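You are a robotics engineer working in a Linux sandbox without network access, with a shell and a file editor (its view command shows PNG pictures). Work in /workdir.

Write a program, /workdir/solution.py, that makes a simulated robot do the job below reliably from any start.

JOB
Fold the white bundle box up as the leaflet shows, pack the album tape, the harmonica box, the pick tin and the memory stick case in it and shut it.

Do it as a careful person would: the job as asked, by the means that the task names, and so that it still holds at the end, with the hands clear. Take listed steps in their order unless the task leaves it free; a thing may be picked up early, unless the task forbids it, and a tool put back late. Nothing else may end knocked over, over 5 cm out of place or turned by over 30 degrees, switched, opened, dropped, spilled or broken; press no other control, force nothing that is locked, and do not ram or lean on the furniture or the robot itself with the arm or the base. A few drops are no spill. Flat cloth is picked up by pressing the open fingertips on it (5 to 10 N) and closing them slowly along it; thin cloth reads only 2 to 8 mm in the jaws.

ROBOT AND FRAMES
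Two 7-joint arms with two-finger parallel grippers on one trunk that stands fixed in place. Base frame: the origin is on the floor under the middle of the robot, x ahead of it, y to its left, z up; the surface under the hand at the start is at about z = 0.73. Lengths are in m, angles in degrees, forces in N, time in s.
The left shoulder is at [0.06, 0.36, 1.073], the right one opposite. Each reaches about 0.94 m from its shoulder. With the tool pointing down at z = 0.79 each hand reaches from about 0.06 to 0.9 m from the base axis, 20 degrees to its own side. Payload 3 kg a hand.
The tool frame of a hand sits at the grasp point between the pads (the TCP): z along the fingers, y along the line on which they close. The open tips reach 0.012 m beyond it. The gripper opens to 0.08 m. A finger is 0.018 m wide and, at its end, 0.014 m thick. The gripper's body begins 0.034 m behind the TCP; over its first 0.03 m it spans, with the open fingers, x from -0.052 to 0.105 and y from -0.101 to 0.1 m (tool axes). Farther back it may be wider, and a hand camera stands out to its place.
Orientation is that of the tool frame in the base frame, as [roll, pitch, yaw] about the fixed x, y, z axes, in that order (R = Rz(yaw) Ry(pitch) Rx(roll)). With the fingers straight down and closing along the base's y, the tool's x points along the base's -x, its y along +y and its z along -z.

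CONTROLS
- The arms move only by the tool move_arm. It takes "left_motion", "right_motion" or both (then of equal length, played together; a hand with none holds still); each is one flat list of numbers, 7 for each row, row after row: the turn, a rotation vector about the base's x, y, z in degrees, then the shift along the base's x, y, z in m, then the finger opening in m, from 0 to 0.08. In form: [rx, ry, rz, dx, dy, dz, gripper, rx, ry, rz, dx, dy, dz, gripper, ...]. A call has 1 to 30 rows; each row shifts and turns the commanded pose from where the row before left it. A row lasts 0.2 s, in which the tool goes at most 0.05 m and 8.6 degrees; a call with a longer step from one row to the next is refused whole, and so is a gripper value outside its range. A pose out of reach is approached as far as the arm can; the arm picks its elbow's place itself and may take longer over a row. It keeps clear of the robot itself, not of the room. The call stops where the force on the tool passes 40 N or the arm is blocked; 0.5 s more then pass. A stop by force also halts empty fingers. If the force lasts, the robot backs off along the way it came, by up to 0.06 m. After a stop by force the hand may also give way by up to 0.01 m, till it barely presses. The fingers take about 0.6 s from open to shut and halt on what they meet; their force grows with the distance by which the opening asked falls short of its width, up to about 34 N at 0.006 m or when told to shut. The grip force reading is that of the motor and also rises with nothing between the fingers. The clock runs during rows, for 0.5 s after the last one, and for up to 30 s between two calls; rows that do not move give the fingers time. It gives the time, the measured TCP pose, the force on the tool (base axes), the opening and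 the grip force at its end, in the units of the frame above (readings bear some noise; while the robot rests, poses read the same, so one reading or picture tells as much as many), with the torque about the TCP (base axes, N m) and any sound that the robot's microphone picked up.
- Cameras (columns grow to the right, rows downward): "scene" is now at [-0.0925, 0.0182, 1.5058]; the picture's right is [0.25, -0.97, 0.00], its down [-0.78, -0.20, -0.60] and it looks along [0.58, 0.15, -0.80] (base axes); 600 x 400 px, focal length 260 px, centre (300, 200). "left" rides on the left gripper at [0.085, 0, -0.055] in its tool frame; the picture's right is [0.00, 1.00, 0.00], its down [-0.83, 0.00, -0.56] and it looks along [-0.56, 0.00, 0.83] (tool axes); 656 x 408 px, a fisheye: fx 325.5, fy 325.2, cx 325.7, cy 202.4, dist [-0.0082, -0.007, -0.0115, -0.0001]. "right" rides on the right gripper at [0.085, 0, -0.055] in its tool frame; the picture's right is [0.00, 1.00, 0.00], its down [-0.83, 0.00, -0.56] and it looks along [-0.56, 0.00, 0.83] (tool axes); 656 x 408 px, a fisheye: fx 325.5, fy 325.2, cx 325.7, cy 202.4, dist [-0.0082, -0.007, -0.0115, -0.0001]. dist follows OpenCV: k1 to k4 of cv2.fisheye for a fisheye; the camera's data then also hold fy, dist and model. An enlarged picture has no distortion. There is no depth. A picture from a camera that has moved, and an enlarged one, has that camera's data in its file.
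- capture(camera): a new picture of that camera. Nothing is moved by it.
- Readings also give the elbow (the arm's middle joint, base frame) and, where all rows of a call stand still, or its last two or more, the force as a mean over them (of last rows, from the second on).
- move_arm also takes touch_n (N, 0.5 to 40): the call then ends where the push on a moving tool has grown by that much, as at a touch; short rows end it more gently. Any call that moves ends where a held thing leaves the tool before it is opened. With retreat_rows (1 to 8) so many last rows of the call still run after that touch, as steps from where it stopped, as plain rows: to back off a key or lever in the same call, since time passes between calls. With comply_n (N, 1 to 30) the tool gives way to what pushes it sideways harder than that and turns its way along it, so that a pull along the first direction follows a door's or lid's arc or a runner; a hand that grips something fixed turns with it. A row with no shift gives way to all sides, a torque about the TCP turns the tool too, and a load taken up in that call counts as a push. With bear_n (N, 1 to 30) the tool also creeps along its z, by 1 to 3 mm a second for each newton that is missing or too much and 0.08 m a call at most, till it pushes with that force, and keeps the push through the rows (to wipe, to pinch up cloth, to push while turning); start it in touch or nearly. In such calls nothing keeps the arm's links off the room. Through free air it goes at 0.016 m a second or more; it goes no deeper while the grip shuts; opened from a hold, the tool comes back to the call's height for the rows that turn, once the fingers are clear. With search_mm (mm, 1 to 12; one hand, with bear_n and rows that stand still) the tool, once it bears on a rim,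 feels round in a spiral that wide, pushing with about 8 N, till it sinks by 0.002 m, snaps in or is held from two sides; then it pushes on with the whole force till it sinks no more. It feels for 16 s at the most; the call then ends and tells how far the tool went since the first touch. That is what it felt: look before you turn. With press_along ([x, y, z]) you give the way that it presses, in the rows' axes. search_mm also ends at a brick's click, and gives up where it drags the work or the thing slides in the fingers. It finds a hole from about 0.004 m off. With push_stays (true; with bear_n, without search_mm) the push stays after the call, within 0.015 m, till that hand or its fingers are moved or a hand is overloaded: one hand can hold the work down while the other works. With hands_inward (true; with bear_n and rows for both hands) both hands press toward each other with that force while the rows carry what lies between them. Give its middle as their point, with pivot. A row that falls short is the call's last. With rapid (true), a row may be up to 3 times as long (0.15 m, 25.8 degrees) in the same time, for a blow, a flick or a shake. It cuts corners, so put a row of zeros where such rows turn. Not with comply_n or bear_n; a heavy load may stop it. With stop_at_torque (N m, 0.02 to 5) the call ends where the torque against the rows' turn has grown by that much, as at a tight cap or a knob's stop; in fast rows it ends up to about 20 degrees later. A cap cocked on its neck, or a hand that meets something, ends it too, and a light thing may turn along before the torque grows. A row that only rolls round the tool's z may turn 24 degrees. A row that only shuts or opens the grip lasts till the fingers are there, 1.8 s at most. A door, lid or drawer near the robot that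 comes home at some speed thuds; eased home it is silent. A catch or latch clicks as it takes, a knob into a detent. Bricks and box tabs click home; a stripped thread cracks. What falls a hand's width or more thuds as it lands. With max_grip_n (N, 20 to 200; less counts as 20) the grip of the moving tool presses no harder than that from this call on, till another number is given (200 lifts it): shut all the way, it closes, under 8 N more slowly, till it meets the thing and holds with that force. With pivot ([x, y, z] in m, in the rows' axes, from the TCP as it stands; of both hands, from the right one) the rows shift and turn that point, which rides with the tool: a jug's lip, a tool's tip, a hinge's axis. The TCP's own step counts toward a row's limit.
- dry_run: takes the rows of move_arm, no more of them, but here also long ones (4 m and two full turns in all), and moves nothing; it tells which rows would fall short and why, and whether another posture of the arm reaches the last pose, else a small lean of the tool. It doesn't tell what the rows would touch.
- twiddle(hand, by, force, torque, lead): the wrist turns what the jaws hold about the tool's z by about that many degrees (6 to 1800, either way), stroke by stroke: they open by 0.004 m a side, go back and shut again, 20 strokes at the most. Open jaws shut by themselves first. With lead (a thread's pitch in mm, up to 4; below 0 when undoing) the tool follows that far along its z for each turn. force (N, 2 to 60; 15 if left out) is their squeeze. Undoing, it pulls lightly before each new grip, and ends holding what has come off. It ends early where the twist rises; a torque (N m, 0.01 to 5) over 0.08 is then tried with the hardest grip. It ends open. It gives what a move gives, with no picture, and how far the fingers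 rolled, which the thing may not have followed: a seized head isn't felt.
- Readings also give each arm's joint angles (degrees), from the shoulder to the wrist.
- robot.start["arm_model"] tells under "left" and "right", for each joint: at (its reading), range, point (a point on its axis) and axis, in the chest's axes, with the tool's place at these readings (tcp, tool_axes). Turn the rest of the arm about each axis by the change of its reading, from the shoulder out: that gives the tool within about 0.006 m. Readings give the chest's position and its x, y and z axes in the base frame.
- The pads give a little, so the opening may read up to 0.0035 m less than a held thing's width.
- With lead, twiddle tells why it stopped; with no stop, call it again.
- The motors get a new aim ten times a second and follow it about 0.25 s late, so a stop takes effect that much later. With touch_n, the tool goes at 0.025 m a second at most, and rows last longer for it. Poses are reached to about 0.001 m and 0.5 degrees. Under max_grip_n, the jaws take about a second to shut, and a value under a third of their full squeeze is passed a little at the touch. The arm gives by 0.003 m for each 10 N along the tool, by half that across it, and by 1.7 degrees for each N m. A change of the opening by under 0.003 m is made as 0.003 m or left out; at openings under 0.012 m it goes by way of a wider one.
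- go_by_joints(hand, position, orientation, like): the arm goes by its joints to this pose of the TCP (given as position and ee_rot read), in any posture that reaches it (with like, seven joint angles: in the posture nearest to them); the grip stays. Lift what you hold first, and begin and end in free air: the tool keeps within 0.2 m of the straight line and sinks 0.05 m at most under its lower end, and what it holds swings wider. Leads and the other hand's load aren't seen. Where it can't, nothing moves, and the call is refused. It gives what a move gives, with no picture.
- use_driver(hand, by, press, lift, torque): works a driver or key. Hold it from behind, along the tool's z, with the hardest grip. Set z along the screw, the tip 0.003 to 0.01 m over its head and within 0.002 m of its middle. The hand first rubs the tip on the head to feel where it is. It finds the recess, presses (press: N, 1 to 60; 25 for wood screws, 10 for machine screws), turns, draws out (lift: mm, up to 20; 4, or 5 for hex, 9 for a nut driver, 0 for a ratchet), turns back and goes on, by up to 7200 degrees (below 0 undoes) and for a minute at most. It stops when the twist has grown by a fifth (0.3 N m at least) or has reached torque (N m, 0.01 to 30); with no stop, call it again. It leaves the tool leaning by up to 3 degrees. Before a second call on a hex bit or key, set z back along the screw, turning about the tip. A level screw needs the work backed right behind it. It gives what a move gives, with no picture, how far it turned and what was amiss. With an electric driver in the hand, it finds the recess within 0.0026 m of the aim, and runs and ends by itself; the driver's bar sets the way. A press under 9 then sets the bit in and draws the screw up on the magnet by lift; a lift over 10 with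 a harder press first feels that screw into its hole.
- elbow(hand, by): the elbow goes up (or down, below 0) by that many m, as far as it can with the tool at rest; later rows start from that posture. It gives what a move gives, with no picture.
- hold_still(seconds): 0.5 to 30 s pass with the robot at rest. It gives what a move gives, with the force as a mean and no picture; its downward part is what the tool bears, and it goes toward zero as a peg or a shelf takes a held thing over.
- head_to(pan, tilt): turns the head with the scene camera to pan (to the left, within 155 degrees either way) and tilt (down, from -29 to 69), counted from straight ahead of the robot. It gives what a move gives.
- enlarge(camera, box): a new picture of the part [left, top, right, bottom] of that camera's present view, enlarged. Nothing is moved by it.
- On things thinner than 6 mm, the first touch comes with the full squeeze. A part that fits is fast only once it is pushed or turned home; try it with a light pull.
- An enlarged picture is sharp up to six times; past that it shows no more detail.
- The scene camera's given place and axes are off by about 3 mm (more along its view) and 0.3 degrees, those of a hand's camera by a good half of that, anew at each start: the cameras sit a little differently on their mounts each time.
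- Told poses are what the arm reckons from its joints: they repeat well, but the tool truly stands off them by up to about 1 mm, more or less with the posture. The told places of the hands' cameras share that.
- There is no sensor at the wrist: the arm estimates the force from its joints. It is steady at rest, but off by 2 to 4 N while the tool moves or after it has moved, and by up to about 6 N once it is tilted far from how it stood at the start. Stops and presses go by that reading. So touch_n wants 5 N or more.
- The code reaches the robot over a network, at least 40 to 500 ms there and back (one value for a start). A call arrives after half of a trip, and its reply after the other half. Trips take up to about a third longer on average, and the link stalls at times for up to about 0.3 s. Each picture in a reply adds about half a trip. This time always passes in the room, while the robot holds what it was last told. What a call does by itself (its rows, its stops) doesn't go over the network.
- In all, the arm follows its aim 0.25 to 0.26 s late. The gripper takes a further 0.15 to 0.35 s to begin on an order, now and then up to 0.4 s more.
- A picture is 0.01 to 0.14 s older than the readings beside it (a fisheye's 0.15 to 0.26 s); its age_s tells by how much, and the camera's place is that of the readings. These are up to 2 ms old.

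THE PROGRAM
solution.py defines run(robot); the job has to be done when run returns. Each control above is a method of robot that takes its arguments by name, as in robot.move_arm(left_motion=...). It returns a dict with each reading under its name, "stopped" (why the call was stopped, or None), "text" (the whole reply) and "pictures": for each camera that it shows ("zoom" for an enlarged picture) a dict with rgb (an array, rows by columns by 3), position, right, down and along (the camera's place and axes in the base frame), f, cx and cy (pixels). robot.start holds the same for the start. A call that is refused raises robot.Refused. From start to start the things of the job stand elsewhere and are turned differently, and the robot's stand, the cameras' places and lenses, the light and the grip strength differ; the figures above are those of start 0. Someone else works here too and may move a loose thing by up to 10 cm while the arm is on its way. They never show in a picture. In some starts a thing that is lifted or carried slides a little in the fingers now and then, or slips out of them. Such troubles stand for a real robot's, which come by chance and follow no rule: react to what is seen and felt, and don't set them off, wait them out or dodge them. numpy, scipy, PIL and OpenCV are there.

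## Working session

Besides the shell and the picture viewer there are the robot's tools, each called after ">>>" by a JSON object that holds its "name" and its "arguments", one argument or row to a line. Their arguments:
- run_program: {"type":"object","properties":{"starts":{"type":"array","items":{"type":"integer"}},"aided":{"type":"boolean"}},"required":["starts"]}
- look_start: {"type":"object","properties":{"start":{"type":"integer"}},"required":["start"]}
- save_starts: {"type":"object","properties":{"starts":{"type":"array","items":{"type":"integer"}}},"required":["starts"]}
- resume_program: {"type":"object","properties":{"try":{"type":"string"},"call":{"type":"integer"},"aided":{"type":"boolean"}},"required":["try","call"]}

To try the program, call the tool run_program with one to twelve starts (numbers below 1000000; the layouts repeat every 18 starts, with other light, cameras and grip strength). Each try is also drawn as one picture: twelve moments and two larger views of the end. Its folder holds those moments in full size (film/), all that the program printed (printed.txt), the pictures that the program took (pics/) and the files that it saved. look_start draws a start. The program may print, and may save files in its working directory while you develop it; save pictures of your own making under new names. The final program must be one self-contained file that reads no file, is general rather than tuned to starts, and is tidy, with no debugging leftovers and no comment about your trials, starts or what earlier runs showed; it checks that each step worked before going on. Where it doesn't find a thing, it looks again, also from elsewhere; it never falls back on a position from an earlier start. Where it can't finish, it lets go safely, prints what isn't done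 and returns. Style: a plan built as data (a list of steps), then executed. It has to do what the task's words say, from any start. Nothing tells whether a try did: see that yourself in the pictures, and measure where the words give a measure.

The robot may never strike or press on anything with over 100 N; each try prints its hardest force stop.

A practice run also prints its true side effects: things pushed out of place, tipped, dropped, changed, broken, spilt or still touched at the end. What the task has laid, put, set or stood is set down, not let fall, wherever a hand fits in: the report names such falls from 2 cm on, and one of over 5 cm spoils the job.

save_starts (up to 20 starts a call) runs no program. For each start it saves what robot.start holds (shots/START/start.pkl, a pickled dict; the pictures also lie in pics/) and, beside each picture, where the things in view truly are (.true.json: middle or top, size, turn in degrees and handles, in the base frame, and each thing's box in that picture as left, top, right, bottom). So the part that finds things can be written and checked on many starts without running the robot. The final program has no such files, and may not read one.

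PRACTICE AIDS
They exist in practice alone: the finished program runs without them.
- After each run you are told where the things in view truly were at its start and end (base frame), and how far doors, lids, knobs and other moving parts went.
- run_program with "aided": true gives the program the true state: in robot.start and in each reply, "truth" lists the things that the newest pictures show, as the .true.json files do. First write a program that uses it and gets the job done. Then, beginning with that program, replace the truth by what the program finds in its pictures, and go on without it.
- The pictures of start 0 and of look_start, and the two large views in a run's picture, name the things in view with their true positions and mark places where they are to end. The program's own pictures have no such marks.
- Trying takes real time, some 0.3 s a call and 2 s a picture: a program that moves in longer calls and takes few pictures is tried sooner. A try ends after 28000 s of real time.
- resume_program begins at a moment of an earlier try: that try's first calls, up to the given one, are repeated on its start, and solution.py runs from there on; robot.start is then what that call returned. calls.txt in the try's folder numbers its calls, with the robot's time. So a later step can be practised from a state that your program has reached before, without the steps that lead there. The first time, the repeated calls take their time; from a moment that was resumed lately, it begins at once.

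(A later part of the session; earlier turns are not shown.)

```bash
cd /workdir; cat dev/src/g_job.py
```

```text
# ---------------------------------------------------------------- the job

HAND_AT = {FAR: "left", NEAR: "right"}
BACK, FRONT = 1, -1
OVER_BACK, OVER_FRONT = hand_rot(90, 0, 12), hand_rot(270, 0, -12)

Pair = namedtuple("Pair", "name hinge width bite_v view_v squeeze twist sweep_v stagger spread stop elbow bend rest")
SIDES = Pair("side", 106.5, 51.0, 50, -125, 20, -20, 0, 28, 76, (103.5, 3), 32, 140, 82)
WINGS = Pair("wing", 102.0, 42.5, 210, 175, 18, -25, 228, 5, 28, (102.5, -1), 20, 168, 92)
# A rising panel's angle, the push on it (N) and the hand's lean, which keeps the floor from lifting.
SWEEP = [(28, 14, 2), (40, 11, -4), (55, 9, -8), (70, 7, -10), (90, 6, -9), (110, 6, 0),
         (125, 6, 7), (140, 6, 10), (155, 8, 13), (168, 10, 13)]


def require(condition, complaint):
    if not condition:
        raise Unfinished(complaint)


def stations(table):
    """Where the box is to lie for each part of the work. Near the robot it goes closer to the leaflet."""
    cramped = np.interp(table.leaflet, (640, 680), (1, 0))
    wings_x = min(table.leaflet - 160 + 24 * cramped, table.edge + 254)
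    wings_yaw = np.interp(wings_x, (500, 520, 590), (23, 34, 40))
    return {"fold": Place(min(table.leaflet - 230 + 11 * cramped, table.edge + 185), table.board + 240, 2 * cramped),
            "wings": Place(wings_x, table.board + 121 + wings_yaw, wings_yaw),
            "pack": Place(np.clip(510, table.edge + 125, table.leaflet - 135), table.board + 125, 5)}


def upright(spot, z, opening):
    """A hand that points straight down, with its TCP over that spot."""
    return Pose(np.r_[spot, z], hand_rot(180), opening)


def pad(side, u, v, z, lean, opening, twist=0, pitch=0):
    """The pad of the outer finger, facing the box's middle from that side. A pitch tips the wrist to the camera."""
    rot = hand_rot(180 - 90 * side + twist, side * lean) * turn("y", -pitch)
    return low((side * u, v, z), rot, opening, RIM * np.sign(twist), opening / 2)


def flank(pair, side, u, z, lean=4):
    """Both fingers' narrow faces, facing the box's middle from that side."""
    return low((side * u, pair.sweep_v + side * pair.stagger, z), hand_rot(180, side * lean), pair.spread, side * RIM)


def on_panel(pair, angle, push):
    """Where a flank has to aim to bear on a rising panel with that push (N)."""
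    if angle <= 95:
        return (pair.hinge + pair.width * cos(angle) + 1.5 * sin(angle) - push / 2.1,
                max(1, pair.width * sin(angle) - 1.5 * cos(angle) - 7.5))
    radius = pair.width - np.interp(angle, (140, 168), (8.5, 19))
    return (pair.hinge + radius * cos(angle) + (1.5 - push / 2.3) * sin(angle),
            1.5 + radius * sin(angle) - (1.5 - push / 2.8) * cos(angle))


def at_ear(side, end, angle, rise=0, gap=0):
    """The outer finger behind an ear that is turned in by that angle.

    At the ear nearest to the left shoulder the hand leans away from it, for the elbow's sake.
    """
    outward, opening, past = (np.interp(angle, *ends) for ends in (
        ((60, 120), (5, -5)), ((60, 120), (36, 14)), ((70, 110), (0, FINGER))))
    u = 108 - 44 * sin(angle) + (1.5 + gap) * cos(angle) - past
    v = 83.3 + 44 * cos(angle) + (1.5 + gap) * sin(angle)
    if (side, end) == (NEAR, BACK):
        outward, opening, rise = -15, 80, rise + 15
    rot = hand_rot(180 - 90 * end, side * outward, end * 12)
    return at((side * u, end * v, 19 + rise), rot, opening, -RIM, side * end * opening / 2)


def palm(u, z, roll, opening=10):
    """The underside of the left gripper's body, laid across the box's back end."""
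    return at((u, 89, z), hand_rot(90, roll, 12), opening, depth=46.5)


def trailing(v, z, opening, lean, u=0):
    """The pad of the right hand's finger that faces the lid."""
    return at((u, v, z), hand_rot(180, 0, -lean), opening, y=-opening / 2)


def leading(v, z, opening, lean, thickness=0.0):
    """The pad (or, with its thickness, the back) of the right hand's finger nearest to the lid."""
    return at((0, v, z), hand_rot(180, 0, -lean), opening, y=opening / 2 + thickness)


def side_grip(z, opening, tilt=0, v=-25, lean=12):
    """The right hand's fingers on both faces of the near side, tilting the box about its front edge."""
    front, raised = np.array([0, -88, 0]), turn("x", tilt)
    return Pose(front + raised.apply((-106.5, v, z) - front), raised * hand_rot(270, 0, -lean), opening)


def flap_pad(v, z, lean, opening, depth=16, u=10):
    """The pad of the left hand's finger that is farthest from the front wall."""
    return at((u, v, z), hand_rot(180, 0, lean), opening, y=opening / 2, depth=depth)


def lifter(v, z, lean=33, opening=0, depth=22, u=10):
    """The back of the left hand's finger that is nearest to the front wall."""
    return at((u, v, z), hand_rot(180, 0, lean), opening, y=-opening / 2 - FINGER - 0.17 * depth, depth=depth)


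def lid_end(angle, radius=215):
    """The lid's end, when it swings with the back wall about the floor's edge."""
    return 86.5 + radius * cos(angle), 1.5 + radius * sin(angle)


def straddle(lean, v=87, z=40):
    """The open left hand astride the box's back edge: one pad behind the back wall, one on the lid."""
    return flap_pad(v, z, lean, 80, 0, 0)


def tucker(v, z):
    """The right fingers' narrow faces, facing the lid."""
    return at((0, v, z), hand_rot(270, 0, -23), 60, -RIM)


class Job:
    def __init__(self, robot):
        self.robot, self.arms = robot, Arms(robot)
        self.box, self.stations, self.goods, self.white = {}, {}, {}, {}
        self.grip, self.hemmed_in, self.corrections = None, set(), Counter()

    # -------- looking

    def picture(self, camera, white=None):
        return Picture(camera, self.robot.capture(camera=camera)["pictures"][camera], white)

    def adopt(self, state):
        self.box = state
        self.arms.place = Place(state["x"], state["y"], state["yaw"])

    def pictures(self, cameras):
        """New pictures of the resting scene, without the fingers."""
        time.sleep(0.3)
        pictures = [self.picture(camera) for camera in cameras]
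        for picture in pictures:
            if picture.camera in HANDS:
                picture.hide_fingers(self.arms.pose(picture.camera).opening)
        return pictures

    def look(self, cameras, creases=(), afresh=False):
        """Measures the box's place and these creases, starting from the angles given for them.

        A crease that the pictures do not show keeps its former angle.
        """
        pictures, creases, before = self.pictures(cameras), dict(creases), self.arms.place
        guess = {**self.box, **before._asdict(), **creases}
        fit = fit_creases(pictures, guess, creases, afresh)
        if not fit.convincing:
            sought = seek_box(pictures, guess, 128, 40, PLACE_SPREADS)
            if sought.merit > fit.merit + 30:
                fit = fit_creases(pictures, sought.state, creases, afresh)
        if fit.agreeing < 35:
            raise Trouble("the box is not seen")
        self.adopt({**fit.state, **{name: self.box.get(name, 0) for name in creases if fit.doubt[name] > 5}})
        if not afresh and not self.lies_at(before, 25):
            raise Trouble("the box has moved")
        return fit

    def check(self, cameras, creases=()):
        """Like look(), where the hands hide too much of the box to better what is known of its place."""
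        place = self.arms.place
        self.look(cameras, creases)
        self.arms.place = place

    def shows(self, goal):
        """Whether each of these creases was last seen folded by at least its angle."""
        return all(self.box.get(name, 0) >= angle for name, angle in goal.items())

    def find_blank(self):
        """Finds the blank, if need be with the head turned and the hands elsewhere; then the table and the goods."""
        for pan in (None, 10, 35, -15):
            if pan is not None:
                self.robot.head_to(pan=pan, tilt=52)
                self.arms.move(*(upright((520, y + 5 * pan), 310, 80) for y in (420, -200)))
            pictures = self.pictures(CAMERAS)
            spreads = {**PLACE_SPREADS, **mount_spreads(CAMERAS)}
            fit = seek_box(pictures, {"x": 520, "y": 150, "yaw": 0}, 200, 60, spreads)
            if fit.convincing:
                break
        else:
            raise Trouble("the blank is not seen")
        table = survey_table(pictures[0], fit.state)
        for good in GOODS:
            guess = Found((table.edge + table.leaflet) / 2, table.board - 140, 20, FELT, 0, 0)
            self.goods[good] = fit_good(pictures[0], fit.state, good, guess, 270, self.goods.items(), good.faces[:1])[1]
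        self.adopt(fit.state)
        self.stations = stations(table)

    def calibrate(self):
        """Finds how the cameras sit on their mounts, from two views of the blank with each hand."""
        pictures = self.pictures(CAMERAS)
        self.white = {picture.camera: picture.white for picture in pictures}
        self.reach_edges(SIDES)
        fit = fit_box(pictures + self.pictures(HANDS), self.box, {**PLACE_SPREADS, **mount_spreads(CAMERAS)})
        if not fit.convincing:
            raise Trouble("the views of the blank do not agree")
        self.adopt(fit.state)

    # -------- moving the box

    def elbow_out(self, most):
        """How far the left elbow swings out to clear the right arm; less where the table ends close by."""
        return self.roomy(19, most * np.interp(self.stations["fold"].y, (115, 250), (0.55, 1)))

    def roomy(self, tight, wide):
        """A measure that is kept tight where the right hand has to work close to the left shoulder."""
        return np.interp(self.stations["fold"].x, (415, 455), (tight, wide))

    def lies_at(self, place, within):
        """Whether the box lies within so many mm of the place, and within a third as many degrees."""
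        miss = np.subtract(self.arms.place, place)
        return np.hypot(miss[0], miss[1]) < within and abs(miss[2]) < within / 3

    def drag_blank(self):
        def fingers(z):
            return low((70, 160, z), hand_rot(180, 0, 10), 0), low((-20, -105, z), hand_rot(180), 0)

        for _ in range(5):
            self.arms.move(*fingers(130))
            self.look(CAMERAS, afresh=True)
            if self.lies_at(self.stations["fold"], 7):
                return
            self.arms.move(*fingers(12))
            self.arms.move(*fingers(-1), step=2)
            self.arms.slide(HANDS, self.stations["fold"], 3.5)
        raise Trouble("the blank does not follow the fingers")

    def keep_blank_square(self):
        if self.lies_at(self.stations["fold"], 24):
            return
        if self.shows({"near side": 68}):
            self.slide_box("fold")
            self.release_near_side()
        else:
            self.drag_blank()

    def take_near_side(self, v=-25, lean=12):
        self.arms.move(right=[side_grip(z, 30, 0, v, lean) for z in (130, 40)])
        self.arms.move(right=side_grip(40, 0, 0, v, lean), hold=3)
        if not 1.2 < self.arms.pose("right").opening < 8:
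            raise Trouble("the near side is not between the fingers")

    def release_near_side(self):
        pose = self.arms.aim("right")._replace(opening=30)
        self.arms.move(right=[pose, pose, pose._replace(point=pose.point + (0, 0, 90))])

    def slide_box(self, station):
        self.take_near_side()
        self.arms.slide(["right"], self.stations[station], 9)

    # -------- sides and wings

    def start_crease(self, pair, side):
        """Clamps the blank between two pads, one of which lifts its edge till the crease takes a set.

        The holding hand stands almost level, so that its inner finger keeps the blank down. The fold is
        felt by the hands' coming closer under load, and then looked at.
        """
        arms, edge, name = self.arms, pair.hinge + pair.width, f"{SIDE_NAME[side]} {pair.name}"
        biter, holder = HAND_AT[side], HAND_AT[-side]
        opening, pitch = 76 if pair is SIDES else 46, 0
        if pair is SIDES and side == NEAR:
            opening, pitch = self.roomy(74, 46), self.roomy(8, 0)

        def pads(u, z, other_u, other_z):
            return {biter: pad(side, u, pair.bite_v, z, 3.5, opening),
                    holder: pad(-side, other_u, pair.bite_v, other_z, 1.5, 80, pair.twist, pitch)}

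        def span():
            return arms.pose("left").point[0] - arms.pose("right").point[0]

        arms.move(**pads(edge + 13, 30, edge + 13, 30))
        arms.move(**pads(edge + 11, 5, edge + 11, 5), step=10)
        arms.move(**pads(edge + 3.5, 1.5, edge + 3.5, 1.5), step=3)
        arms.move(**pads(edge + 3, -2, edge + 3, -1), step=2, hold=1)
        arms.move(**pads(edge - 4, -2, edge - 4, -1), step=3, hold=1)
        u, other_u = (abs(arms.pose(hand).point[0] - pads(0, 0, 0, 0)[hand].point[0]) for hand in (biter, holder))
        u, shortening = u - 7, 0
        arms.move(**pads(u, -2, other_u - 5, -6.5), step=2, hold=1)
        flat = span()
        for z in pair.width * np.array([0.18, 0.3, 0.41, 0.51]):
            u += shortening - np.clip((pair.squeeze - side * arms.force(biter)[0]) / 1.8, -3, 3)
            shortening = pair.width - np.sqrt(pair.width ** 2 - (z + 1) ** 2)
            u -= shortening
            arms.move(**pads(u, z, other_u - 5, -6.5), step=2, hold=1)
        if flat - span() > pair.width / 8 and side * arms.force(biter)[0] > 10:
            self.box[name] = 9
        arms.move(**pads(edge - 2.5, pair.width / 3, other_u - 5, -4), step=3)
        arms.move(**pads(edge + 1, pair.width / 3, other_u, 0), step=3)
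        arms.move(**pads(edge + 13, 12, edge + 13, 8), step=4)
        arms.move(**pads(edge + 13, 40, edge + 13, 40))
        if side == NEAR:
            arms.move(right=self.beside_near_edge(pair, pair.view_v, 50))
        self.look(CAMERAS, {name: 9})

    def beside_near_edge(self, pair, v, z, twist=0):
        return pad(NEAR, pair.hinge + pair.width + self.roomy(10, 30), v, z, self.roomy(0, 8), 60, twist)

    def reach_sides(self):
        self.keep_blank_square()
        self.reach_edges(SIDES)

    def reach_edges(self, pair):
        edge = pair.hinge + pair.width
        self.arms.swing("left", pad(FAR, edge + 13, pair.bite_v, 85, 3.5, 76), self.elbow_out(pair.elbow))
        self.arms.swing("right", self.beside_near_edge(pair, pair.bite_v - 90, 85, pair.twist), -5)
        self.arms.move(right=self.beside_near_edge(pair, pair.bite_v, 50, pair.twist))

    def turn_hands(self, pair):
        """Turns the hands from their pads to their flanks."""
        edge = pair.hinge + pair.width
        self.arms.move([pad(FAR, edge + 12, pair.bite_v, 70, 3.5, 76), flank(pair, FAR, edge + 12, 70)],
                       [self.beside_near_edge(pair, pair.sweep_v - 70, 45),
                        flank(pair, NEAR, edge + 6, 45, self.roomy(0, 6))])

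    def raise_panel(self, pair, side):
        """One hand sweeps a panel up and far over, while the other backs the box low on the opposite side."""
< truncated lines 321-458 >
...    arms.move([pinch(35), pinch(24, 100), pinch(24, 100, 20), pinch(24, 95, 40, 35), lifter(345, 120, 25)], step=18)
        self.look(["left", "scene"], {"back": 12, "lid": 5, "flap": 58})
        require(self.lid_reach()[0] > 8, "the lid does not stand off the table")

    def lid_reach(self):
        """The angle and the radius at which the lid's end stands over the floor's back edge."""
        back, lid = self.box["back"], self.box["back"] + self.box["lid"]
        v, z = 51 * cos(back) + 163 * cos(lid), 51 * sin(back) + 163 * sin(lid)
        return np.degrees(np.arctan2(z, v)), np.hypot(v, z) + 1.5

    def raise_back(self):
        arms, start = self.arms, self.lid_reach()[0]
        v, z = lid_end(max(11.5, start - 1))
        arms.move([lifter(v + 50, z + 70, 25), lifter(v + 38, z), lifter(v + 3, z)], side_grip(36, 0))
        arms.move([lifter(*lid_end(swing)) for swing in np.linspace(start + 7, 102, 7)], step=16, hold=1)
        arms.move([*(lifter(*lid_end(swing)) for swing in (80, 60, 45)), lifter(295, 150), lifter(295, 200, 15)],
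                  step=25)
        self.look(CAMERAS, {"back": 35, "lid": 8})

    # -------- packing

    def see_good(self, good, camera="right", span=130, stay=0.0, least=0.9):
        """Looks for a thing within span of where it was last seen, and tells whether it is there."""
        time.sleep(0.3)
        picture, found = self.picture(camera, self.white[camera]), self.goods[good]
        others = [(other, self.goods[other]) for other in GOODS[:GOODS.index(good)]]
        for _ in range(2):
            score, found = fit_good(picture, self.box, good, found, span, others, stay=stay)
            floor = self.floor_under(good, found, picture)
            if score < 0.8 or floor == found.floor:
                break
            found, span = found._replace(floor=floor), 30
        if score >= least:
            self.goods[good] = found
        return score >= least

    def floor_under(self, good, found, picture):
        if np.all(abs(self.in_box(corners(good, found).mean(0)))[:2] < (106, 86)):
            return CARD
        around = corners(good._replace(length=good.length + 30),
                         found._replace(width=found.width + 30, floor=0, height=0))
        return 0 if is_table(picture.colours(picture.pixels(around, self.box))).mean() > 0.7 else FELT

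    def in_box(self, points):
        return to_box(Pose(points, Rotation.identity(), 0), self.arms.place).point

    def find_good(self, good):
        """Looks down on a thing. If it is not where it was, it is sought from high over the box and the board."""
        for least in (1.1, 0.85):
            for rise in (70, 20):
                self.hover(good, rise)
                if self.see_good(good, least=least):
                    return
            for camera, u, v in (("right", 40, -100), ("right", 0, -300), ("right", -150, -250), ("scene", -100, -420)):
                self.arms.move(right=upright((u, v), 250, 60))
                if self.see_good(good, camera, 330, least=least):
                    return
        raise Trouble(f"the {good.name} is not seen")

    def over(self, good, z, opening):
        """The right hand ready to grip a thing, at that height over the table."""
        found = self.goods[good]
        heading = (found.yaw - 140) % 180 + 140
        return to_box(Pose(np.array([found.x, found.y, z]), hand_rot(heading), opening), self.arms.place)

    def hover(self, good, rise):
        found = self.goods[good]
        z = TIP + max(62, found.floor + found.height + 20) + rise
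        spare = 9 if found.floor == CARD or good in self.hemmed_in else 22
        self.arms.move(right=self.over(good, z, min(80, found.width + spare)))

    def come_over(self, good):
        """Brings the open hand close over a thing, and makes sure that the thing is still there."""
        for _ in range(5):
            before = self.goods[good]
            self.hover(good, 0)
            if not self.see_good(good, stay=0.2):
                self.find_good(good)
            elif np.hypot(*np.subtract(self.goods[good], before)[:2]) < 6:
                return
        raise Trouble(f"the {good.name} is not seen clearly")

    def descend(self, good):
        """Brings the fingers down beside a thing, and gives the TCP's height over its underside.

        If they meet something next to it, a shallow bite will do; else the next try is narrower, or turned.
        """
        arms, found = self.arms, self.goods[good]
        grip = TIP + (found.height - 20 if found.height > 40 else found.height / 2 - 1)
        try:
            arms.move(right=self.over(good, found.floor + grip, arms.aim("right").opening), step=5, touch_n=9)
        except Trouble:
            grip = arms.pose("right").point[2] + 1.5 - found.floor
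            if grip > TIP + found.height - 4:
                self.hemmed_in.add(good)
                self.goods[good] = found._replace(yaw=found.yaw + 60 * (good is TIN))
                raise
            arms.move(right=self.over(good, found.floor + grip, arms.aim("right").opening))
        return grip

    def pick(self, good):
        """Grips a thing from above and lifts it."""
        arms, found, grip = self.arms, self.goods[good], self.descend(good)
        arms.move(right=self.over(good, found.floor + grip, found.width - 8), hold=3)
        if abs(arms.pose("right").opening - found.width) > 4:
            raise Trouble(f"the {good.name} is not between the fingers")
        self.grip = (good, grip)
        arms.move(right=self.over(good, 71 + grip, found.width - 8), step=20, carrying=True)

    def carry_over(self, good, v):
        """Brings the held thing over the box. Gives u and v for the hand, allowing for a slide in the fingers."""
        arms, width, grip = self.arms, self.goods[good].width, self.grip[1]
        spot, way = np.array([good.u, v]), np.array([cos(good.camera), sin(good.camera)])
        midway = spot if good is TIN else spot - (spot @ way + 10) * way
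        arms.move(right=Pose(np.r_[midway, 71 + grip], hand_rot(good.camera), width - 8), step=25, carrying=True)
        if arms.pose("right").opening < width - 4:
            raise Trouble(f"the {good.name} has slipped out")
        self.check(["left", "scene"])
        if good is TIN:
            return spot
        slid = near_end(self.picture("right", self.white["right"]), self.box, good,
                        arms.measured("right").point - (0, 0, grip), arms.place.yaw + good.camera) - good.length / 2
        return spot - way * (slid if 3 < abs(slid) < 0.39 * good.length else 0)

    def lower(self, good, pose):
        """Lowers the held thing till it stands, at the pose or on something a little higher."""
        try:
            self.arms.move(right=pose, step=5, spin=2, carrying=True, touch_n=9)
        except Trouble:
            if self.arms.pose("right").point[2] > pose.point[2] + 26:
                raise
        x, y, _ = self.arms.measured("right").point
        self.goods[good] = self.goods[good]._replace(x=x, y=y, yaw=self.arms.place.yaw + good.camera, floor=CARD)
        self.grip = None

    def set_down(self, good):
        arms, width, grip = self.arms, self.goods[good].width, self.grip[1]
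        pose = Pose(np.r_[self.carry_over(good, good.v), 69 + grip], hand_rot(good.camera), width - 8)
        arms.move(right=pose, carrying=True)
        self.lower(good, pose._replace(point=pose.point - (0, 0, 69 - CARD)))
        arms.move(right=arms.aim("right")._replace(opening=width + 7), hold=2)
        arms.move(right=pose._replace(point=pose.point + (0, 0, 40), opening=width + 7), step=15)

    def lay_down(self, good):
        """Stands the tape aslant in the box, lowers it onto its face with one finger and slides it forward."""
        def slanting(z, lean, opening=self.goods[good].width - 8):
            return at((u, 5, z), hand_rot(180, 0, -lean), opening, y=-self.goods[good].width / 2, depth=TIP - grip)

        arms, grip = self.arms, self.grip[1]
        u = self.carry_over(good, 13)[0]
        arms.move(right=slanting(69, 3), carrying=True)
        self.lower(good, slanting(CARD - 0.5, 21))
        arms.move(right=slanting(CARD, 21, 70), hold=1)
        arms.move(right=trailing(-53, 26, 70, 8, u), step=4, spin=3)
        arms.move(right=upright((u, -10), 90, 70))
        self.push_home(good, good.u, 7)

    def push_home(self, good, u, v):
        """Pushes the flat tape to its place with the fingertips, for there is no room to grip it in the box."""
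        pushes = [((u + 69, v), (good.u + 63, v), 30)] if u > good.u + 5 else []
        pushes += [((min(u, good.u), min(v + 58, 65)), (min(u, good.u), good.v + 45), 0)] if v > good.v + 5 else []
        for start, end, opening in pushes:
            clear = end + 5 * unit(np.subtract(start, end))
            self.arms.move(right=upright(start, 90, opening))
            self.arms.move(right=upright(start, 27, opening), step=5, touch_n=9)
            self.arms.move(right=upright(end, 25, opening), step=6)
            self.arms.move(right=[upright(clear, z, opening) for z in (30, 110)])
        self.arms.move(right=upright((good.u, good.v), 130, 60))

    def is_packed(self, good):
        u, v, z = self.in_box(corners(good, self.goods[good])).T
        return abs(u).max() < 103 and v.min() > -74 and v.max() < 84 and z.max() < 50

    def pack(self, good):
        """Brings a thing into the box. Two tries are made to better a place that leaves the others little room."""
        self.find_good(good)
        for _ in range(3):
            found, packed = self.goods[good], self.is_packed(good)
            u, v, _ = self.in_box(corners(good, found).mean(0))
            if packed and (np.hypot(u - good.u, v - good.v) < 10 or self.corrections[good] == 2):
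                break
            self.corrections[good] += packed
            if packed and good is TAPE and abs(sin(found.yaw - self.arms.place.yaw)) < 0.4:
                self.push_home(good, u, v)
            else:
                self.come_over(good)
                self.pick(good)
                (self.lay_down if self.goods[good].height > 40 else self.set_down)(good)
            if not self.see_good(good, span=60):
                self.find_good(good)
        require(self.is_packed(good), f"the {good.name} does not lie in the box")

    # -------- shutting

    def swing_lid(self):
        """Swings the back wall upright and the lid half over the box, which the right hand holds meanwhile."""
        def on_lid(angle, radius):
            return lifter(86.5 - radius * sin(angle) + 1.5 * cos(angle), 52.5 + radius * cos(angle) + 1.5 * sin(angle),
                          33, 80, 0, 0)

        arms = self.arms
        arms.move(lifter(310, 190, 20, 80, u=0), side_grip(130, 30, 0, -50, 28))
        self.look(CAMERAS, {name: self.box[name] for name in ("back", "lid")})
        self.take_near_side(-50, 28)
        (start, radius), creased = self.lid_reach(), self.box["lid"] > 25
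        ends = [lid_end(swing, radius) for swing in np.linspace(np.clip(start - 9, 21, 80), 122 if creased else 100, 7)]
        arms.move(lifter(ends[0][0] + 24, ends[0][1] - 3, 33, 80, u=0), side_grip(36, 0, 0, -50, 28))
        arms.move([lifter(*end, 33, 80, u=0) for end in ends], step=16, hold=1)
        arms.move([on_lid(45, 150), on_lid(47, 102)] if creased else [on_lid(30, 130), on_lid(42, 102)], step=10)
        arms.move(right=side_grip(42, 20, 0, -50, 28), hold=2)
        arms.move(right=[side_grip(80, 20, 0, -80, 28), Pose(np.array([-100, -190, 110]), hand_rot(270, 0, -20), 60),
                         tucker(-170, 110)], step=25)
        arms.move(on_lid(55, 82), step=6)

    def lower_lid(self):
        """Brings the flap over the front wall. The box may slide off the rear pad; tucking pushes it back there."""
        self.swing_lid()
        self.arms.move([straddle(33, 95), straddle(33)], step=6, spin=3, hold=1)
        self.check(["right", "scene"], {"back": 90, "lid": 63})
        if not self.shows({"back": 78, "lid": 50}):
            raise Trouble("the lid is not over the box")

    def tuck_flap(self, rise):
        """Bends the flap in over the front wall and lowers the lid. Tells whether both hands got there freely."""
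        arms = self.arms
        arms.move(right=[tucker(-135, 128), tucker(-102, 124 + rise)], step=15)
        arms.move(right=[tucker(-88, 106 + rise), tucker(-66, 91 + rise)], step=4)
        arms.move(straddle(23), tucker(-67.5, 73), step=3, spin=1.5, hold=1)
        if arms.pose("right").point[1] > arms.aim("right").point[1] - 7:
            arms.move(straddle(16), tucker(-74, 67), step=3, spin=1.5, hold=1)
            if arms.force("left")[2] < 13:
                return True
        arms.move(straddle(33), tucker(-120, 80), step=8, spin=3)
        return False

    def shut_lid(self):
        arms = self.arms
        if not any(self.tuck_flap(rise) for rise in (0, 6, -5)):
            raise Trouble("the flap does not go behind the front wall")
        arms.move(right=tucker(-110, 70), step=8)
        arms.move([straddle(10), straddle(7.5)], step=3, spin=1.5, hold=5)
        arms.move([straddle(10, 94, 50), straddle(10, 120, 160)], [tucker(-115, 70), tucker(-170, 150)], step=15)
        self.look(CAMERAS, {"back": 90, "lid": 90})

    # -------- after trouble

    def let_go(self):
        """Puts back what is held, opens the fingers and draws both hands up; if that fails, away from the robot."""
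        arms = self.arms
        held, self.grip = self.grip, None
        if held and arms.pose("right").opening > self.goods[held[0]].width - 4:
            (good, grip), pose = held, arms.aim("right")
            found = self.goods[good]
            with suppress(Trouble, self.robot.Refused):
                pose.point[2] = 71 + grip
                arms.move(right=[pose, self.over(good, 71 + grip, pose.opening)], step=20, carrying=True)
                arms.move(right=self.over(good, found.floor + grip, pose.opening), step=5, touch_n=9)
        for hand, ahead in (("right", 0), ("left", 0), ("right", 50), ("left", 0)):
            pose = arms.measured(hand)
            if pose.point[2] < 170:
                opened = pose._replace(opening=min(80, pose.opening + 10))
                drawn = pose.point + pose.rot.apply([0, 0, -50]) + (ahead, 0, 0)
                with suppress(Trouble, self.robot.Refused):
                    arms.follow({hand: [opened, opened, opened._replace(point=drawn),
                                        opened._replace(point=np.r_[drawn[:2], max(drawn[2], 190)])]}, step=15)

    def look_afresh(self, creases):
        """Brings both hands high over the box, and finds it and the angles of these creases again."""
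        self.arms.swing("left", upright((70, 250), 250, 60), 0)
        self.arms.swing("right", upright((-30, -130), 210, 60), 0)
        self.look(CAMERAS, {name: self.box.get(name, 0) for name in creases}, afresh=True)
```

```bash
cd /workdir; sed -n 318,462p dev/src/g_job.py
```

```text
    def raise_panel(self, pair, side):
        """One hand sweeps a panel up and far over, while the other backs the box low on the opposite side."""
        arms, edge = self.arms, pair.hinge + pair.width
        name, opposite = (f"{SIDE_NAME[way]} {pair.name}" for way in (side, -side))
        standing = self.box[opposite] > 60
        stop, height, tilt, clear = (*pair.stop, 19, 28) if standing else (edge - 1, 3, 0, 7)

        def flanks(spot, back, z=height):
            return flank(pair, side, *spot), flank(pair, -side, stop + back, z, tilt)

        def go(path, **manner):
            arms.move(**dict(zip((HAND_AT[side], HAND_AT[-side]), map(list, zip(*path)))), **manner)

        start = max(22, self.box[name] + 8)
        go([flanks((edge + 6, 55, 0), clear, 60), flanks((edge + 6, 12, 0), clear, 12)])
        go([flanks((edge + 5, 3, 0), min(clear, 9), 3), flanks((*on_panel(pair, start - 8, 8), 2), -4)], step=4)
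        go([flanks((*on_panel(pair, angle, push), lean), -push / 2.1)
            for angle, push, lean in SWEEP if start <= angle <= pair.bend], step=4, spin=3)
        arms.wait(5)
        go([*(flanks((*on_panel(pair, angle, 0), 7), 2, 3) for angle in (140, 110)),
            flanks((pair.hinge + 20, pair.width - 8), 9, 4), flanks((edge - 12, pair.width - 8), clear, 8),
            flanks((edge - 12, 70), clear, 60)], step=12)
        go([flanks((pair.hinge - 5, 100), clear, 60)])
        self.look(CAMERAS, {name: pair.rest})

    # -------- ears and front wall

    def hold_floor(self):
        self.arms.move(flank(SIDES, FAR, 135, 110), low((-120, -120, 100), hand_rot(180), 60))
        self.keep_blank_square()
        self.arms.move(low((80, 140, 120), hand_rot(180), 60))
        self.arms.swing("left", low((40, 130, 120), OVER_BACK, 36), self.elbow_out(22))
        self.arms.swing("right", low((0, -80, 110), OVER_FRONT, 80), -5)
        self.look(CAMERAS)
        self.arms.move(right=[low((0, -50, z), OVER_FRONT, 80) for z in (90, 10)])
        self.arms.move(right=low((0, -50, -5), OVER_FRONT, 80), step=4)

    def fold_ear(self, side, end):
        hand, top, rise = ("left", 168, 62) if end == BACK else ("right", 164, 95)
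        name = f"{SIDE_NAME[side]} {'back' if end == BACK else 'front'} ear"
        self.arms.move(**{hand: [at_ear(side, end, 0, 60, 17), at_ear(side, end, 0, 0, 17)]})
        self.arms.move(**{hand: [at_ear(side, end, angle) for angle in (*range(0, 141, 20), top)]}, step=9, hold=5)
        self.arms.move(**{hand: [*(at_ear(side, end, angle) for angle in (140, 115, 90)),
                                 at_ear(side, end, 80, 13, 6), at_ear(side, end, 80, 55, 12),
                                 at_ear(side, end, 80, rise, -15)]}, step=25)
        self.look([hand, "scene"], {name: 87, f"{SIDE_NAME[side]} side": 66 if end == BACK else 90})

    def hold_sides(self):
        """Lays the left gripper's body on the back ears, which holds both sides upright and the box down."""
        def prop(u, z):
            return low((u, -45, z), OVER_FRONT, 0, y=-FINGER)

        arms = self.arms
        arms.move([palm(20, 110, 5), palm(20, 72, 5)])
        arms.move([palm(20, 67, 5), palm(10, 62, 5), palm(0, 56, 5), palm(-1, 52, 5)], step=4)
        arms.move(right=[low((0, -50, 8), OVER_FRONT, 80), low((0, -45, 85), OVER_FRONT, 60),
                         prop(-138, 85), prop(-138, 38)])
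        arms.move(right=prop(-108, 42), step=7)
        arms.move([palm(-1, 50, 2.5), palm(-1, 43, 0, 30)], [prop(-108, 42), prop(-120, 42)], step=3, spin=1.5)
        arms.move(right=[prop(-125, 90), low((-30, -130, 110), OVER_FRONT, 36)])
        self.look(["right", "scene"], {"far side": 90, "near side": 90})
        require(self.shows({"far side": 83, "near side": 83}), "the sides are not upright")

    def raise_front(self):
        arms = self.arms
        arms.move(right=[trailing(-205, 90, 80, 3), trailing(-203, 8, 80, 3)])
        arms.move(right=[trailing(v, z, 80, 3) for v, z in (
            (-200, -0.5), (-188, -0.5), (-186, 12), (-179.5, 24), (-170, 33))], step=3, hold=1)
        arms.move(right=[trailing(-186, 24, 80, 3), trailing(-200, 10, 80, 8), trailing(-200, 2.5, 80, 10)], step=6)
        arms.move(right=[trailing(*spot) for spot in (
            (-190, 3, 80, 12), (-186, 8, 80, 20), (-181, 18, 80, 25), (-172, 32, 80, 28), (-155, 48, 80, 28),
            (-130, 62, 70, 20), (-108, 68, 45, 10))], step=4, spin=4, hold=2)
        arms.move(right=[trailing(-150, 75, 45, 10), trailing(-170, 100, 30, 10), leading(-180, 100, 0, 10, FINGER)])
        self.look(["right", "scene"], {"front": 31, "inner": 17})

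    def fold_front_over(self):
        """Pushes the front wall upright and its inner half down, till the tabs meet the floor."""
        arms = self.arms
        arms.clicks = 0
        arms.move(right=leading(-180, 55, 0, 15, FINGER))
        arms.move(right=[leading(*spot, FINGER) for spot in (
            (-150, 60, 0, 18), (-122, 68, 0, 20), (-95, 75, 20, 20))], step=8)
        arms.move(right=[leading(*spot, FINGER) for spot in ((-78, 76, 30, 20), (-66, 73, 30, 20), (-55.5, 66, 30, 20))]
                  + [leading(*spot) for spot in (
                      (-56, 55, 38, 15), (-46, 49, 46, 10), (-36, 42, 56, 5), (-39.7, 26.7, 52, 0), (-47.8, 17, 44, -2),
                      (-56, 10.5, 36, -4), (-64, 10, 27, -5))], step=4, spin=5, hold=2)
        require(arms.pose("right").opening < 32, "the inner wall is not down")

    def lock_tabs(self):
        """Squeezes the double wall. Rolling the hand lifts the tabs over the floor; the palm then seats them."""
        def squeeze(lean, by=10.0, z=12):
            opening = arms.pose("right").opening
            arms.move(right=trailing(-88.5, z, opening, lean)._replace(opening=opening - by), step=2, spin=2.5, hold=2)

        arms = self.arms
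        for lean in (-3, 5, 12, 20, 12, 5, 0) * 7:
            squeeze(lean)
            if lean == 0 and not arms.clicks:
                squeeze(0, -1.5, 10)
                squeeze(0, -1, -4 if arms.pose("right").opening < 13 else 8)
            if arms.clicks:
                break
        require(arms.clicks, "the tabs do not click home")
        for by, z in ((10, 12), (-1.5, 10), (-1, -3)):
            squeeze(0, by, z)
        arms.wait(4)
        arms.move(right=[leading(-76, 12, 14, 0), leading(-68, 12, 30, 0), leading(-68, 90, 30, 0)], step=15)
        arms.move([palm(-1, 58, 0, 30), palm(0, 170, 0, 30)])
        arms.move(low((60, 160, 150), OVER_BACK, 30), side_grip(130, 30))
        self.box.update(top=88, inner=92)
        self.look(CAMERAS, {"front": 90})

    def go_to_wings(self):
        self.arms.move(low((110, 180, 170), OVER_BACK, 30), side_grip(130, 30))
        self.slide_box("wings")

    # -------- flap and back wall

    def go_to_packing(self):
        self.arms.move(low((130, 260, 160), hand_rot(180), 30), side_grip(130, 30))
        self.look(CAMERAS)
        self.slide_box("pack")

    def fold_flap(self):
        def pinch(swing, bend=113, opening=0, back=0):
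            v, z = lid_end(swing, 214 - 3 * min(1, swing / 50))
            return flap_pad(v + (43 + back) * cos(bend), z + (43 + back) * sin(bend), 90 - bend, opening)

        arms = self.arms
        arms.swing("left", flap_pad(340, 110, 20, 80), 0)
        self.look(CAMERAS)
        arms.move([flap_pad(373, 60, 35, 80), flap_pad(373, 22, 35, 80)])
        arms.move(right=side_grip(40, 0, 6), spin=1.5, hold=1)
        arms.move(flap_pad(343, 22, 35, 80), step=10)
        arms.move(right=[side_grip(40, 0), side_grip(36, 0)], step=2, spin=1.5)
        arms.move([flap_pad(300 + 43 * cos(bend), z + 43 * sin(bend), lean, opening) for bend, z, lean, opening in (
            (0, 22, 35, 30), (20, 16, 32, 16), (45, 8, 26, 8), (70, 1, 20, 0), (90, 1, 0, 0), (113, 1, -23, 0))],
            step=5, spin=4, hold=2)
        arms.move([pinch(swing) for swing in (10, 25, 42, 58)], step=14, hold=10)
        arms.move([pinch(35), pinch(24, 100), pinch(24, 100, 20), pinch(24, 95, 40, 35), lifter(345, 120, 25)], step=18)
        self.look(["left", "scene"], {"back": 12, "lid": 5, "flap": 58})
        require(self.lid_reach()[0] > 8, "the lid does not stand off the table")

    def lid_reach(self):
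```

```bash
cd /workdir; cat dev/src/h_plan.py; cat dev/src/f_arms.py
```

```text
# ---------------------------------------------------------------- the plan

# A goal names creases and the least angles that they have to show. A step or stage is skipped where
# its goal is already met. A stage is begun anew when one of its steps breaks off.
Step = namedtuple("Step", "what action arguments goal", defaults=[(), {}])
Stage = namedtuple("Stage", "what goal steps")

PLAN = [
    Stage("look round", {}, [
        Step("find the blank and the goods", Job.find_blank)]),
    Stage("lay the blank ready", {}, [
        Step("lay the blank square", Job.drag_blank),
        Step("calibrate the cameras", Job.calibrate)]),
    Stage("raise the sides", {"far side": 68, "near side": 68}, [
        Step("reach the sides", Job.reach_sides),
        Step("start the far side's crease", Job.start_crease, (SIDES, FAR), {"far side": 5}),
        Step("start the near side's crease", Job.start_crease, (SIDES, NEAR), {"near side": 5}),
        Step("turn the hands", Job.turn_hands, (SIDES,)),
        Step("raise the far side", Job.raise_panel, (SIDES, FAR), {"far side": 68}),
        Step("raise the near side", Job.raise_panel, (SIDES, NEAR), {"near side": 68})]),
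    Stage("fold the ears in and lock the front wall over them", {"front": 84}, [
        Step("hold the floor down", Job.hold_floor),
        Step("fold the near back ear", Job.fold_ear, (NEAR, BACK), {"near back ear": 75}),
        Step("fold the far back ear", Job.fold_ear, (FAR, BACK), {"far back ear": 75}),
        Step("hold the sides upright", Job.hold_sides),
        Step("fold the near front ear", Job.fold_ear, (NEAR, FRONT), {"near front ear": 75}),
        Step("fold the far front ear", Job.fold_ear, (FAR, FRONT), {"far front ear": 75}),
        Step("raise the front wall", Job.raise_front, (), {"front": 18}),
        Step("fold the front wall over", Job.fold_front_over),
        Step("lock its tabs", Job.lock_tabs)]),
    Stage("fold the lid's wings", {"far wing": 80, "near wing": 80}, [
        Step("bring the lid within reach", Job.go_to_wings),
        Step("let go of the box", Job.release_near_side),
        Step("reach the wings", Job.reach_edges, (WINGS,)),
        Step("start the far wing's crease", Job.start_crease, (WINGS, FAR), {"far wing": 5}),
        Step("start the near wing's crease", Job.start_crease, (WINGS, NEAR), {"near wing": 5}),
        Step("turn the hands", Job.turn_hands, (WINGS,)),
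        Step("raise the far wing", Job.raise_panel, (WINGS, FAR), {"far wing": 80}),
        Step("raise the near wing", Job.raise_panel, (WINGS, NEAR), {"near wing": 80})]),
    Stage("fold the lid's flap and raise the back wall", {"flap": 45, "back": 22}, [
        Step("bring the box to the goods", Job.go_to_packing),
        Step("fold the flap", Job.fold_flap, (), {"flap": 45}),
        Step("raise the back wall", Job.raise_back, (), {"back": 22}),
        Step("let go of the box", Job.release_near_side)]),
    *(Stage(f"pack the {good.name}", {}, [Step(f"pack the {good.name}", Job.pack, (good,))]) for good in GOODS),
    Stage("shut the lid", {"back": 84, "lid": 85}, [
        Step("swing the lid over the box", Job.lower_lid),
        Step("tuck the flap in and press the lid home", Job.shut_lid)]),
]


def take_step(job, step):
    """Takes a step, and takes it again if it has run its course without result."""
    if step.goal and job.shows(step.goal):
        return
    for _ in range(3):
        try:
            step.action(job, *step.arguments)
            require(job.shows(step.goal), "the card has sprung back")
            return
        except Unfinished as complaint:
            print(f"{step.what}: {complaint}")
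    raise Trouble(f"could not {step.what}")


def perform(job, stage):
    """Works through a stage, and tells whether it got done. Whatever goes wrong, the hands let go safely."""
    creases = {name for part in (stage, *stage.steps) for name in part.goal}
    for attempt in range(4):
        try:
            if attempt and job.stations:
                job.look_afresh(sorted(creases))
                if stage.goal and job.shows(stage.goal):
                    return True
            for step in stage.steps:
                take_step(job, step)
            if job.shows(stage.goal):
                return True
        except Exception as trouble:
            print(f"{stage.what}: {trouble}")
        job.let_go()
    return False


def run(robot):
    job = Job(robot)
    for number, stage in enumerate(PLAN):
        if not perform(job, stage):
            print("Not done: " + "; ".join(rest.what for rest in PLAN[number:]))
            return
    print("The box is folded, packed and shut.")


# ---------------------------------------------------------------- the arms

HANDS = ("left", "right")
TIP = 12.5        # from the TCP to the fingertips
FINGER = 13.0     # thickness of a fingertip
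RIM = 9.0         # half of its width

Pose = namedtuple("Pose", "point rot opening")
Place = namedtuple("Place", "x y yaw")


def hand_rot(camera, lean_u=0.0, lean_v=0.0):
    """Fingers down, the hand's camera toward that heading, the wrist leaning toward +u and +v."""
    return turn("y", lean_u) * turn("x", -lean_v) * turn("z", camera) * turn("x", 180)


def at(point, rot, opening, x=0.0, y=0.0, depth=0.0):
    """The pose that brings a spot of the fingers (tool x and y, depth behind the tips) to the point."""
    return Pose(np.array(point, float) - rot.apply([x, y, TIP - depth]), rot, opening)


def low(point, rot, opening, x=0.0, y=0.0):
    """Like at(), but the point's height is that of the fingertips' lowest corner."""
    pose = at(point, rot, opening, x, y)
    up = rot.inv().apply([0, 0, 1])
    pose.point[2] = point[2] - TIP * up[2] + RIM * abs(up[0]) + (opening / 2 + FINGER) * abs(up[1])
    return pose


def to_table(pose, place):
    heading = turn("z", place.yaw)
    return Pose(heading.apply(pose.point) + (place.x, place.y, 0), heading * pose.rot, pose.opening)


def to_box(pose, place):
    back = turn("z", -place.yaw)
    return Pose(back.apply(pose.point - (place.x, place.y, 0)), back * pose.rot, pose.opening)


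def difference(start, goal):
    """The turn (a rotation vector) and the shift from one pose to another."""
    return (goal.rot * start.rot.inv()).as_rotvec(degrees=True), goal.point - start.point


def between(start, goal, row, rows):
    """The pose after so many rows. The opening changes in steps that the gripper can follow."""
    spin, shift = difference(start, goal)
    change = goal.opening - start.opening
    steps = np.clip(abs(change) // 4, 1, rows)
    return Pose(start.point + shift * row / rows, Rotation.from_rotvec(spin * row / rows, degrees=True) * start.rot,
                start.opening + change * np.ceil(row * steps / rows) / steps)


def posture(hand, pose, elbow):
    """Joint angles that about reach the pose, with the elbow swung to the left by that angle."""
    sign, upper_arm, forearm = -1 if hand == "left" else 1, 326, 393
    way = pose.point + pose.rot.apply([0, 0, -207]) - (60, -360 * sign, 1073 - TABLE_Z)
    way[:2] -= 88 * unit(way[:2])
    span = min(np.linalg.norm(way), 700)
    bearing, rise, lift, bend = np.degrees([
        np.arctan2(way[1], way[0]), np.arcsin(unit(way)[2]),
        np.arccos((upper_arm ** 2 + span ** 2 - forearm ** 2) / (2 * upper_arm * span)),
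        np.arccos((span ** 2 - upper_arm ** 2 - forearm ** 2) / (2 * upper_arm * forearm))])
    upper = Rotation.from_rotvec(-elbow * unit(way), degrees=True) * turn("ZY", [bearing, 75.4 - rise - lift])
    wrist = (upper * turn("y", bend + 26.7)).inv() * pose.rot
    joints = np.r_[upper.as_euler("ZYZ", degrees=True), bend + 26.7, wrist.as_euler("ZYZ", degrees=True)]
    joints[::2] *= sign
    joints[6] = (joints[6] + 209) % 360 - 209
    return joints.tolist()


class Arms:
    """Moves the hands through poses in the box's frame, which lies at self.place."""

    def __init__(self, robot):
        self.robot, self.reading, self.place = robot, robot.start, Place(0, 0, 0)
        self.told = {hand: self.measured(hand) for hand in HANDS}
        self.aims = dict(self.told)
        self.clicks = 0

    def measured(self, hand):
        return Pose(1000 * np.array(self.reading[f"{hand}_position"]) - (0, 0, TABLE_Z),
                    turn("xyz", self.reading[f"{hand}_ee_rot"]), 1000 * self.reading[f"{hand}_opening"])

    def pose(self, hand):
        return to_box(self.measured(hand), self.place)

    def aim(self, hand):
        return to_box(self.aims[hand], self.place)

    def force(self, hand):
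        return turn("z", -self.place.yaw).apply(self.reading[f"{hand}_force"])

    def note(self, reply):
        self.reading = reply
        self.clicks += " ".join(re.findall(r"heard:.*", reply["text"])).count("click")

    def wait(self, seconds):
        self.note(self.robot.hold_still(seconds=seconds))

    def move(self, left=None, right=None, **manner):
        """Takes each hand to its pose, or through its list of poses, side by side."""
        paths = {hand: [path] if isinstance(path, Pose) else path
                 for hand, path in zip(HANDS, (left, right)) if path is not None}
        self.follow({hand: [to_table(pose, self.place) for pose in path] for hand, path in paths.items()}, **manner)

    def slide(self, hands, goal, step):
        """Moves the box's frame to the goal, and these hands with it."""
        places = [Place(*place) for place in np.linspace(self.place, goal, 7)[1:]]
        self.follow({hand: [to_table(self.aim(hand), place) for place in places] for hand in hands},
                    step=step, spin=3, hold=1)
        self.place = goal

    def follow(self, paths, step=35, spin=8, hold=0, carrying=False, **guard):
        """Goes at most step mm and spin degrees a row, and then rests for hold rows."""
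        rows, last = [], self.told
        for leg in range(max(map(len, paths.values()))):
            goal = {**self.aims, **{hand: path[min(leg, len(path) - 1)] for hand, path in paths.items()}}
            count = 1
            for hand in HANDS:
                angle, way = map(np.linalg.norm, difference(last[hand], goal[hand]))
                grip = abs(goal[hand].opening - last[hand].opening)
                count = max(count, int(np.ceil(max(way / step, angle / spin, grip / 22))))
            rows += [{hand: between(last[hand], goal[hand], row + 1, count) for hand in HANDS}
                     for row in range(count)]
            last = goal
        self.aims = last
        try:
            self.play(rows + [last] * hold, carrying, step < 10 and not guard, guard)
        except Trouble:
            self.aims.update({hand: self.told[hand] for hand in paths})
            raise

    def has_strayed(self, hand, aim):
        """Whether a hand stands farther off its aim than the force explains, as after passing close by the trunk."""
        return np.linalg.norm(self.measured(hand).point - aim.point) > 5 + np.linalg.norm(self.force(hand))

    def play(self, rows, carrying, slow, guard):
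        """Sends the rows.

        They go on after a near miss, after card has sprung from the fingers, and after one jolt in slow work.
        """
        halts = jolts = 0
        while rows:
            count = int(np.ceil(len(rows) / np.ceil(len(rows) / 30)))
            self.send(rows[:count], guard)
            short = re.search(r"out of reach.*", self.reading["text"])
            stop = self.reading["stopped"] or short and short[0]
            row = min(count, int((re.search(r"row (\d+)", stop or "") or (0, count))[1])) - 1
            astray = [hand for hand in HANDS if stop or self.has_strayed(hand, rows[row][hand])]
            self.told = {hand: self.measured(hand)._replace(opening=aim.opening) if hand in astray else aim
                         for hand, aim in rows[row].items()}
            if not astray:
                rows = rows[count:]
                continue
            halts += 1
            if self.reading["stopped"]:
                jolts += "left the tool" not in stop
                harmless, rows = not carrying and jolts <= slow, rows[row:]
            else:
                harmless = all(np.linalg.norm(self.told[hand].point - rows[row][hand].point) < 20 for hand in HANDS)
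                rows = rows[row + 1:] or [rows[row]] * (halts == 1)
            if not harmless or halts > 8:
                raise Trouble((stop or "a hand does not get there").split(" (the readings")[0])
            rows[:1] = [{hand: between(self.told[hand], goal[hand], k, 3) for hand in HANDS}
                        for goal in rows[:1] for k in (1, 2, 3)]

    def send(self, rows, guard):
        motions = {}
        for hand in HANDS:
            path = [self.told[hand]] + [row[hand] for row in rows]
            numbers = np.array([np.r_[np.concatenate(difference(a, b)), np.clip(b.opening, 0, 80)]
                                for a, b in zip(path, path[1:])])
            motions[f"{hand}_motion"] = (numbers / (1, 1, 1, 1000, 1000, 1000, 1000)).ravel().tolist()
        self.note(self.robot.move_arm(**motions, **guard))

    def swing(self, hand, pose, elbow):
        """Goes to a pose in free air by the joints, with the elbow swung to the left by that angle."""
        goal = to_table(pose, self.place)
        try:
            self.note(self.robot.go_by_joints(
                hand=hand, position=((goal.point + (0, 0, TABLE_Z)) / 1000).tolist(),
                orientation=goal.rot.as_euler("xyz", degrees=True).tolist(), like=posture(hand, goal, elbow)))
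            self.told[hand] = self.measured(hand)._replace(opening=self.told[hand].opening)
        except self.robot.Refused:
            pass
        self.follow({hand: [goal]})
```

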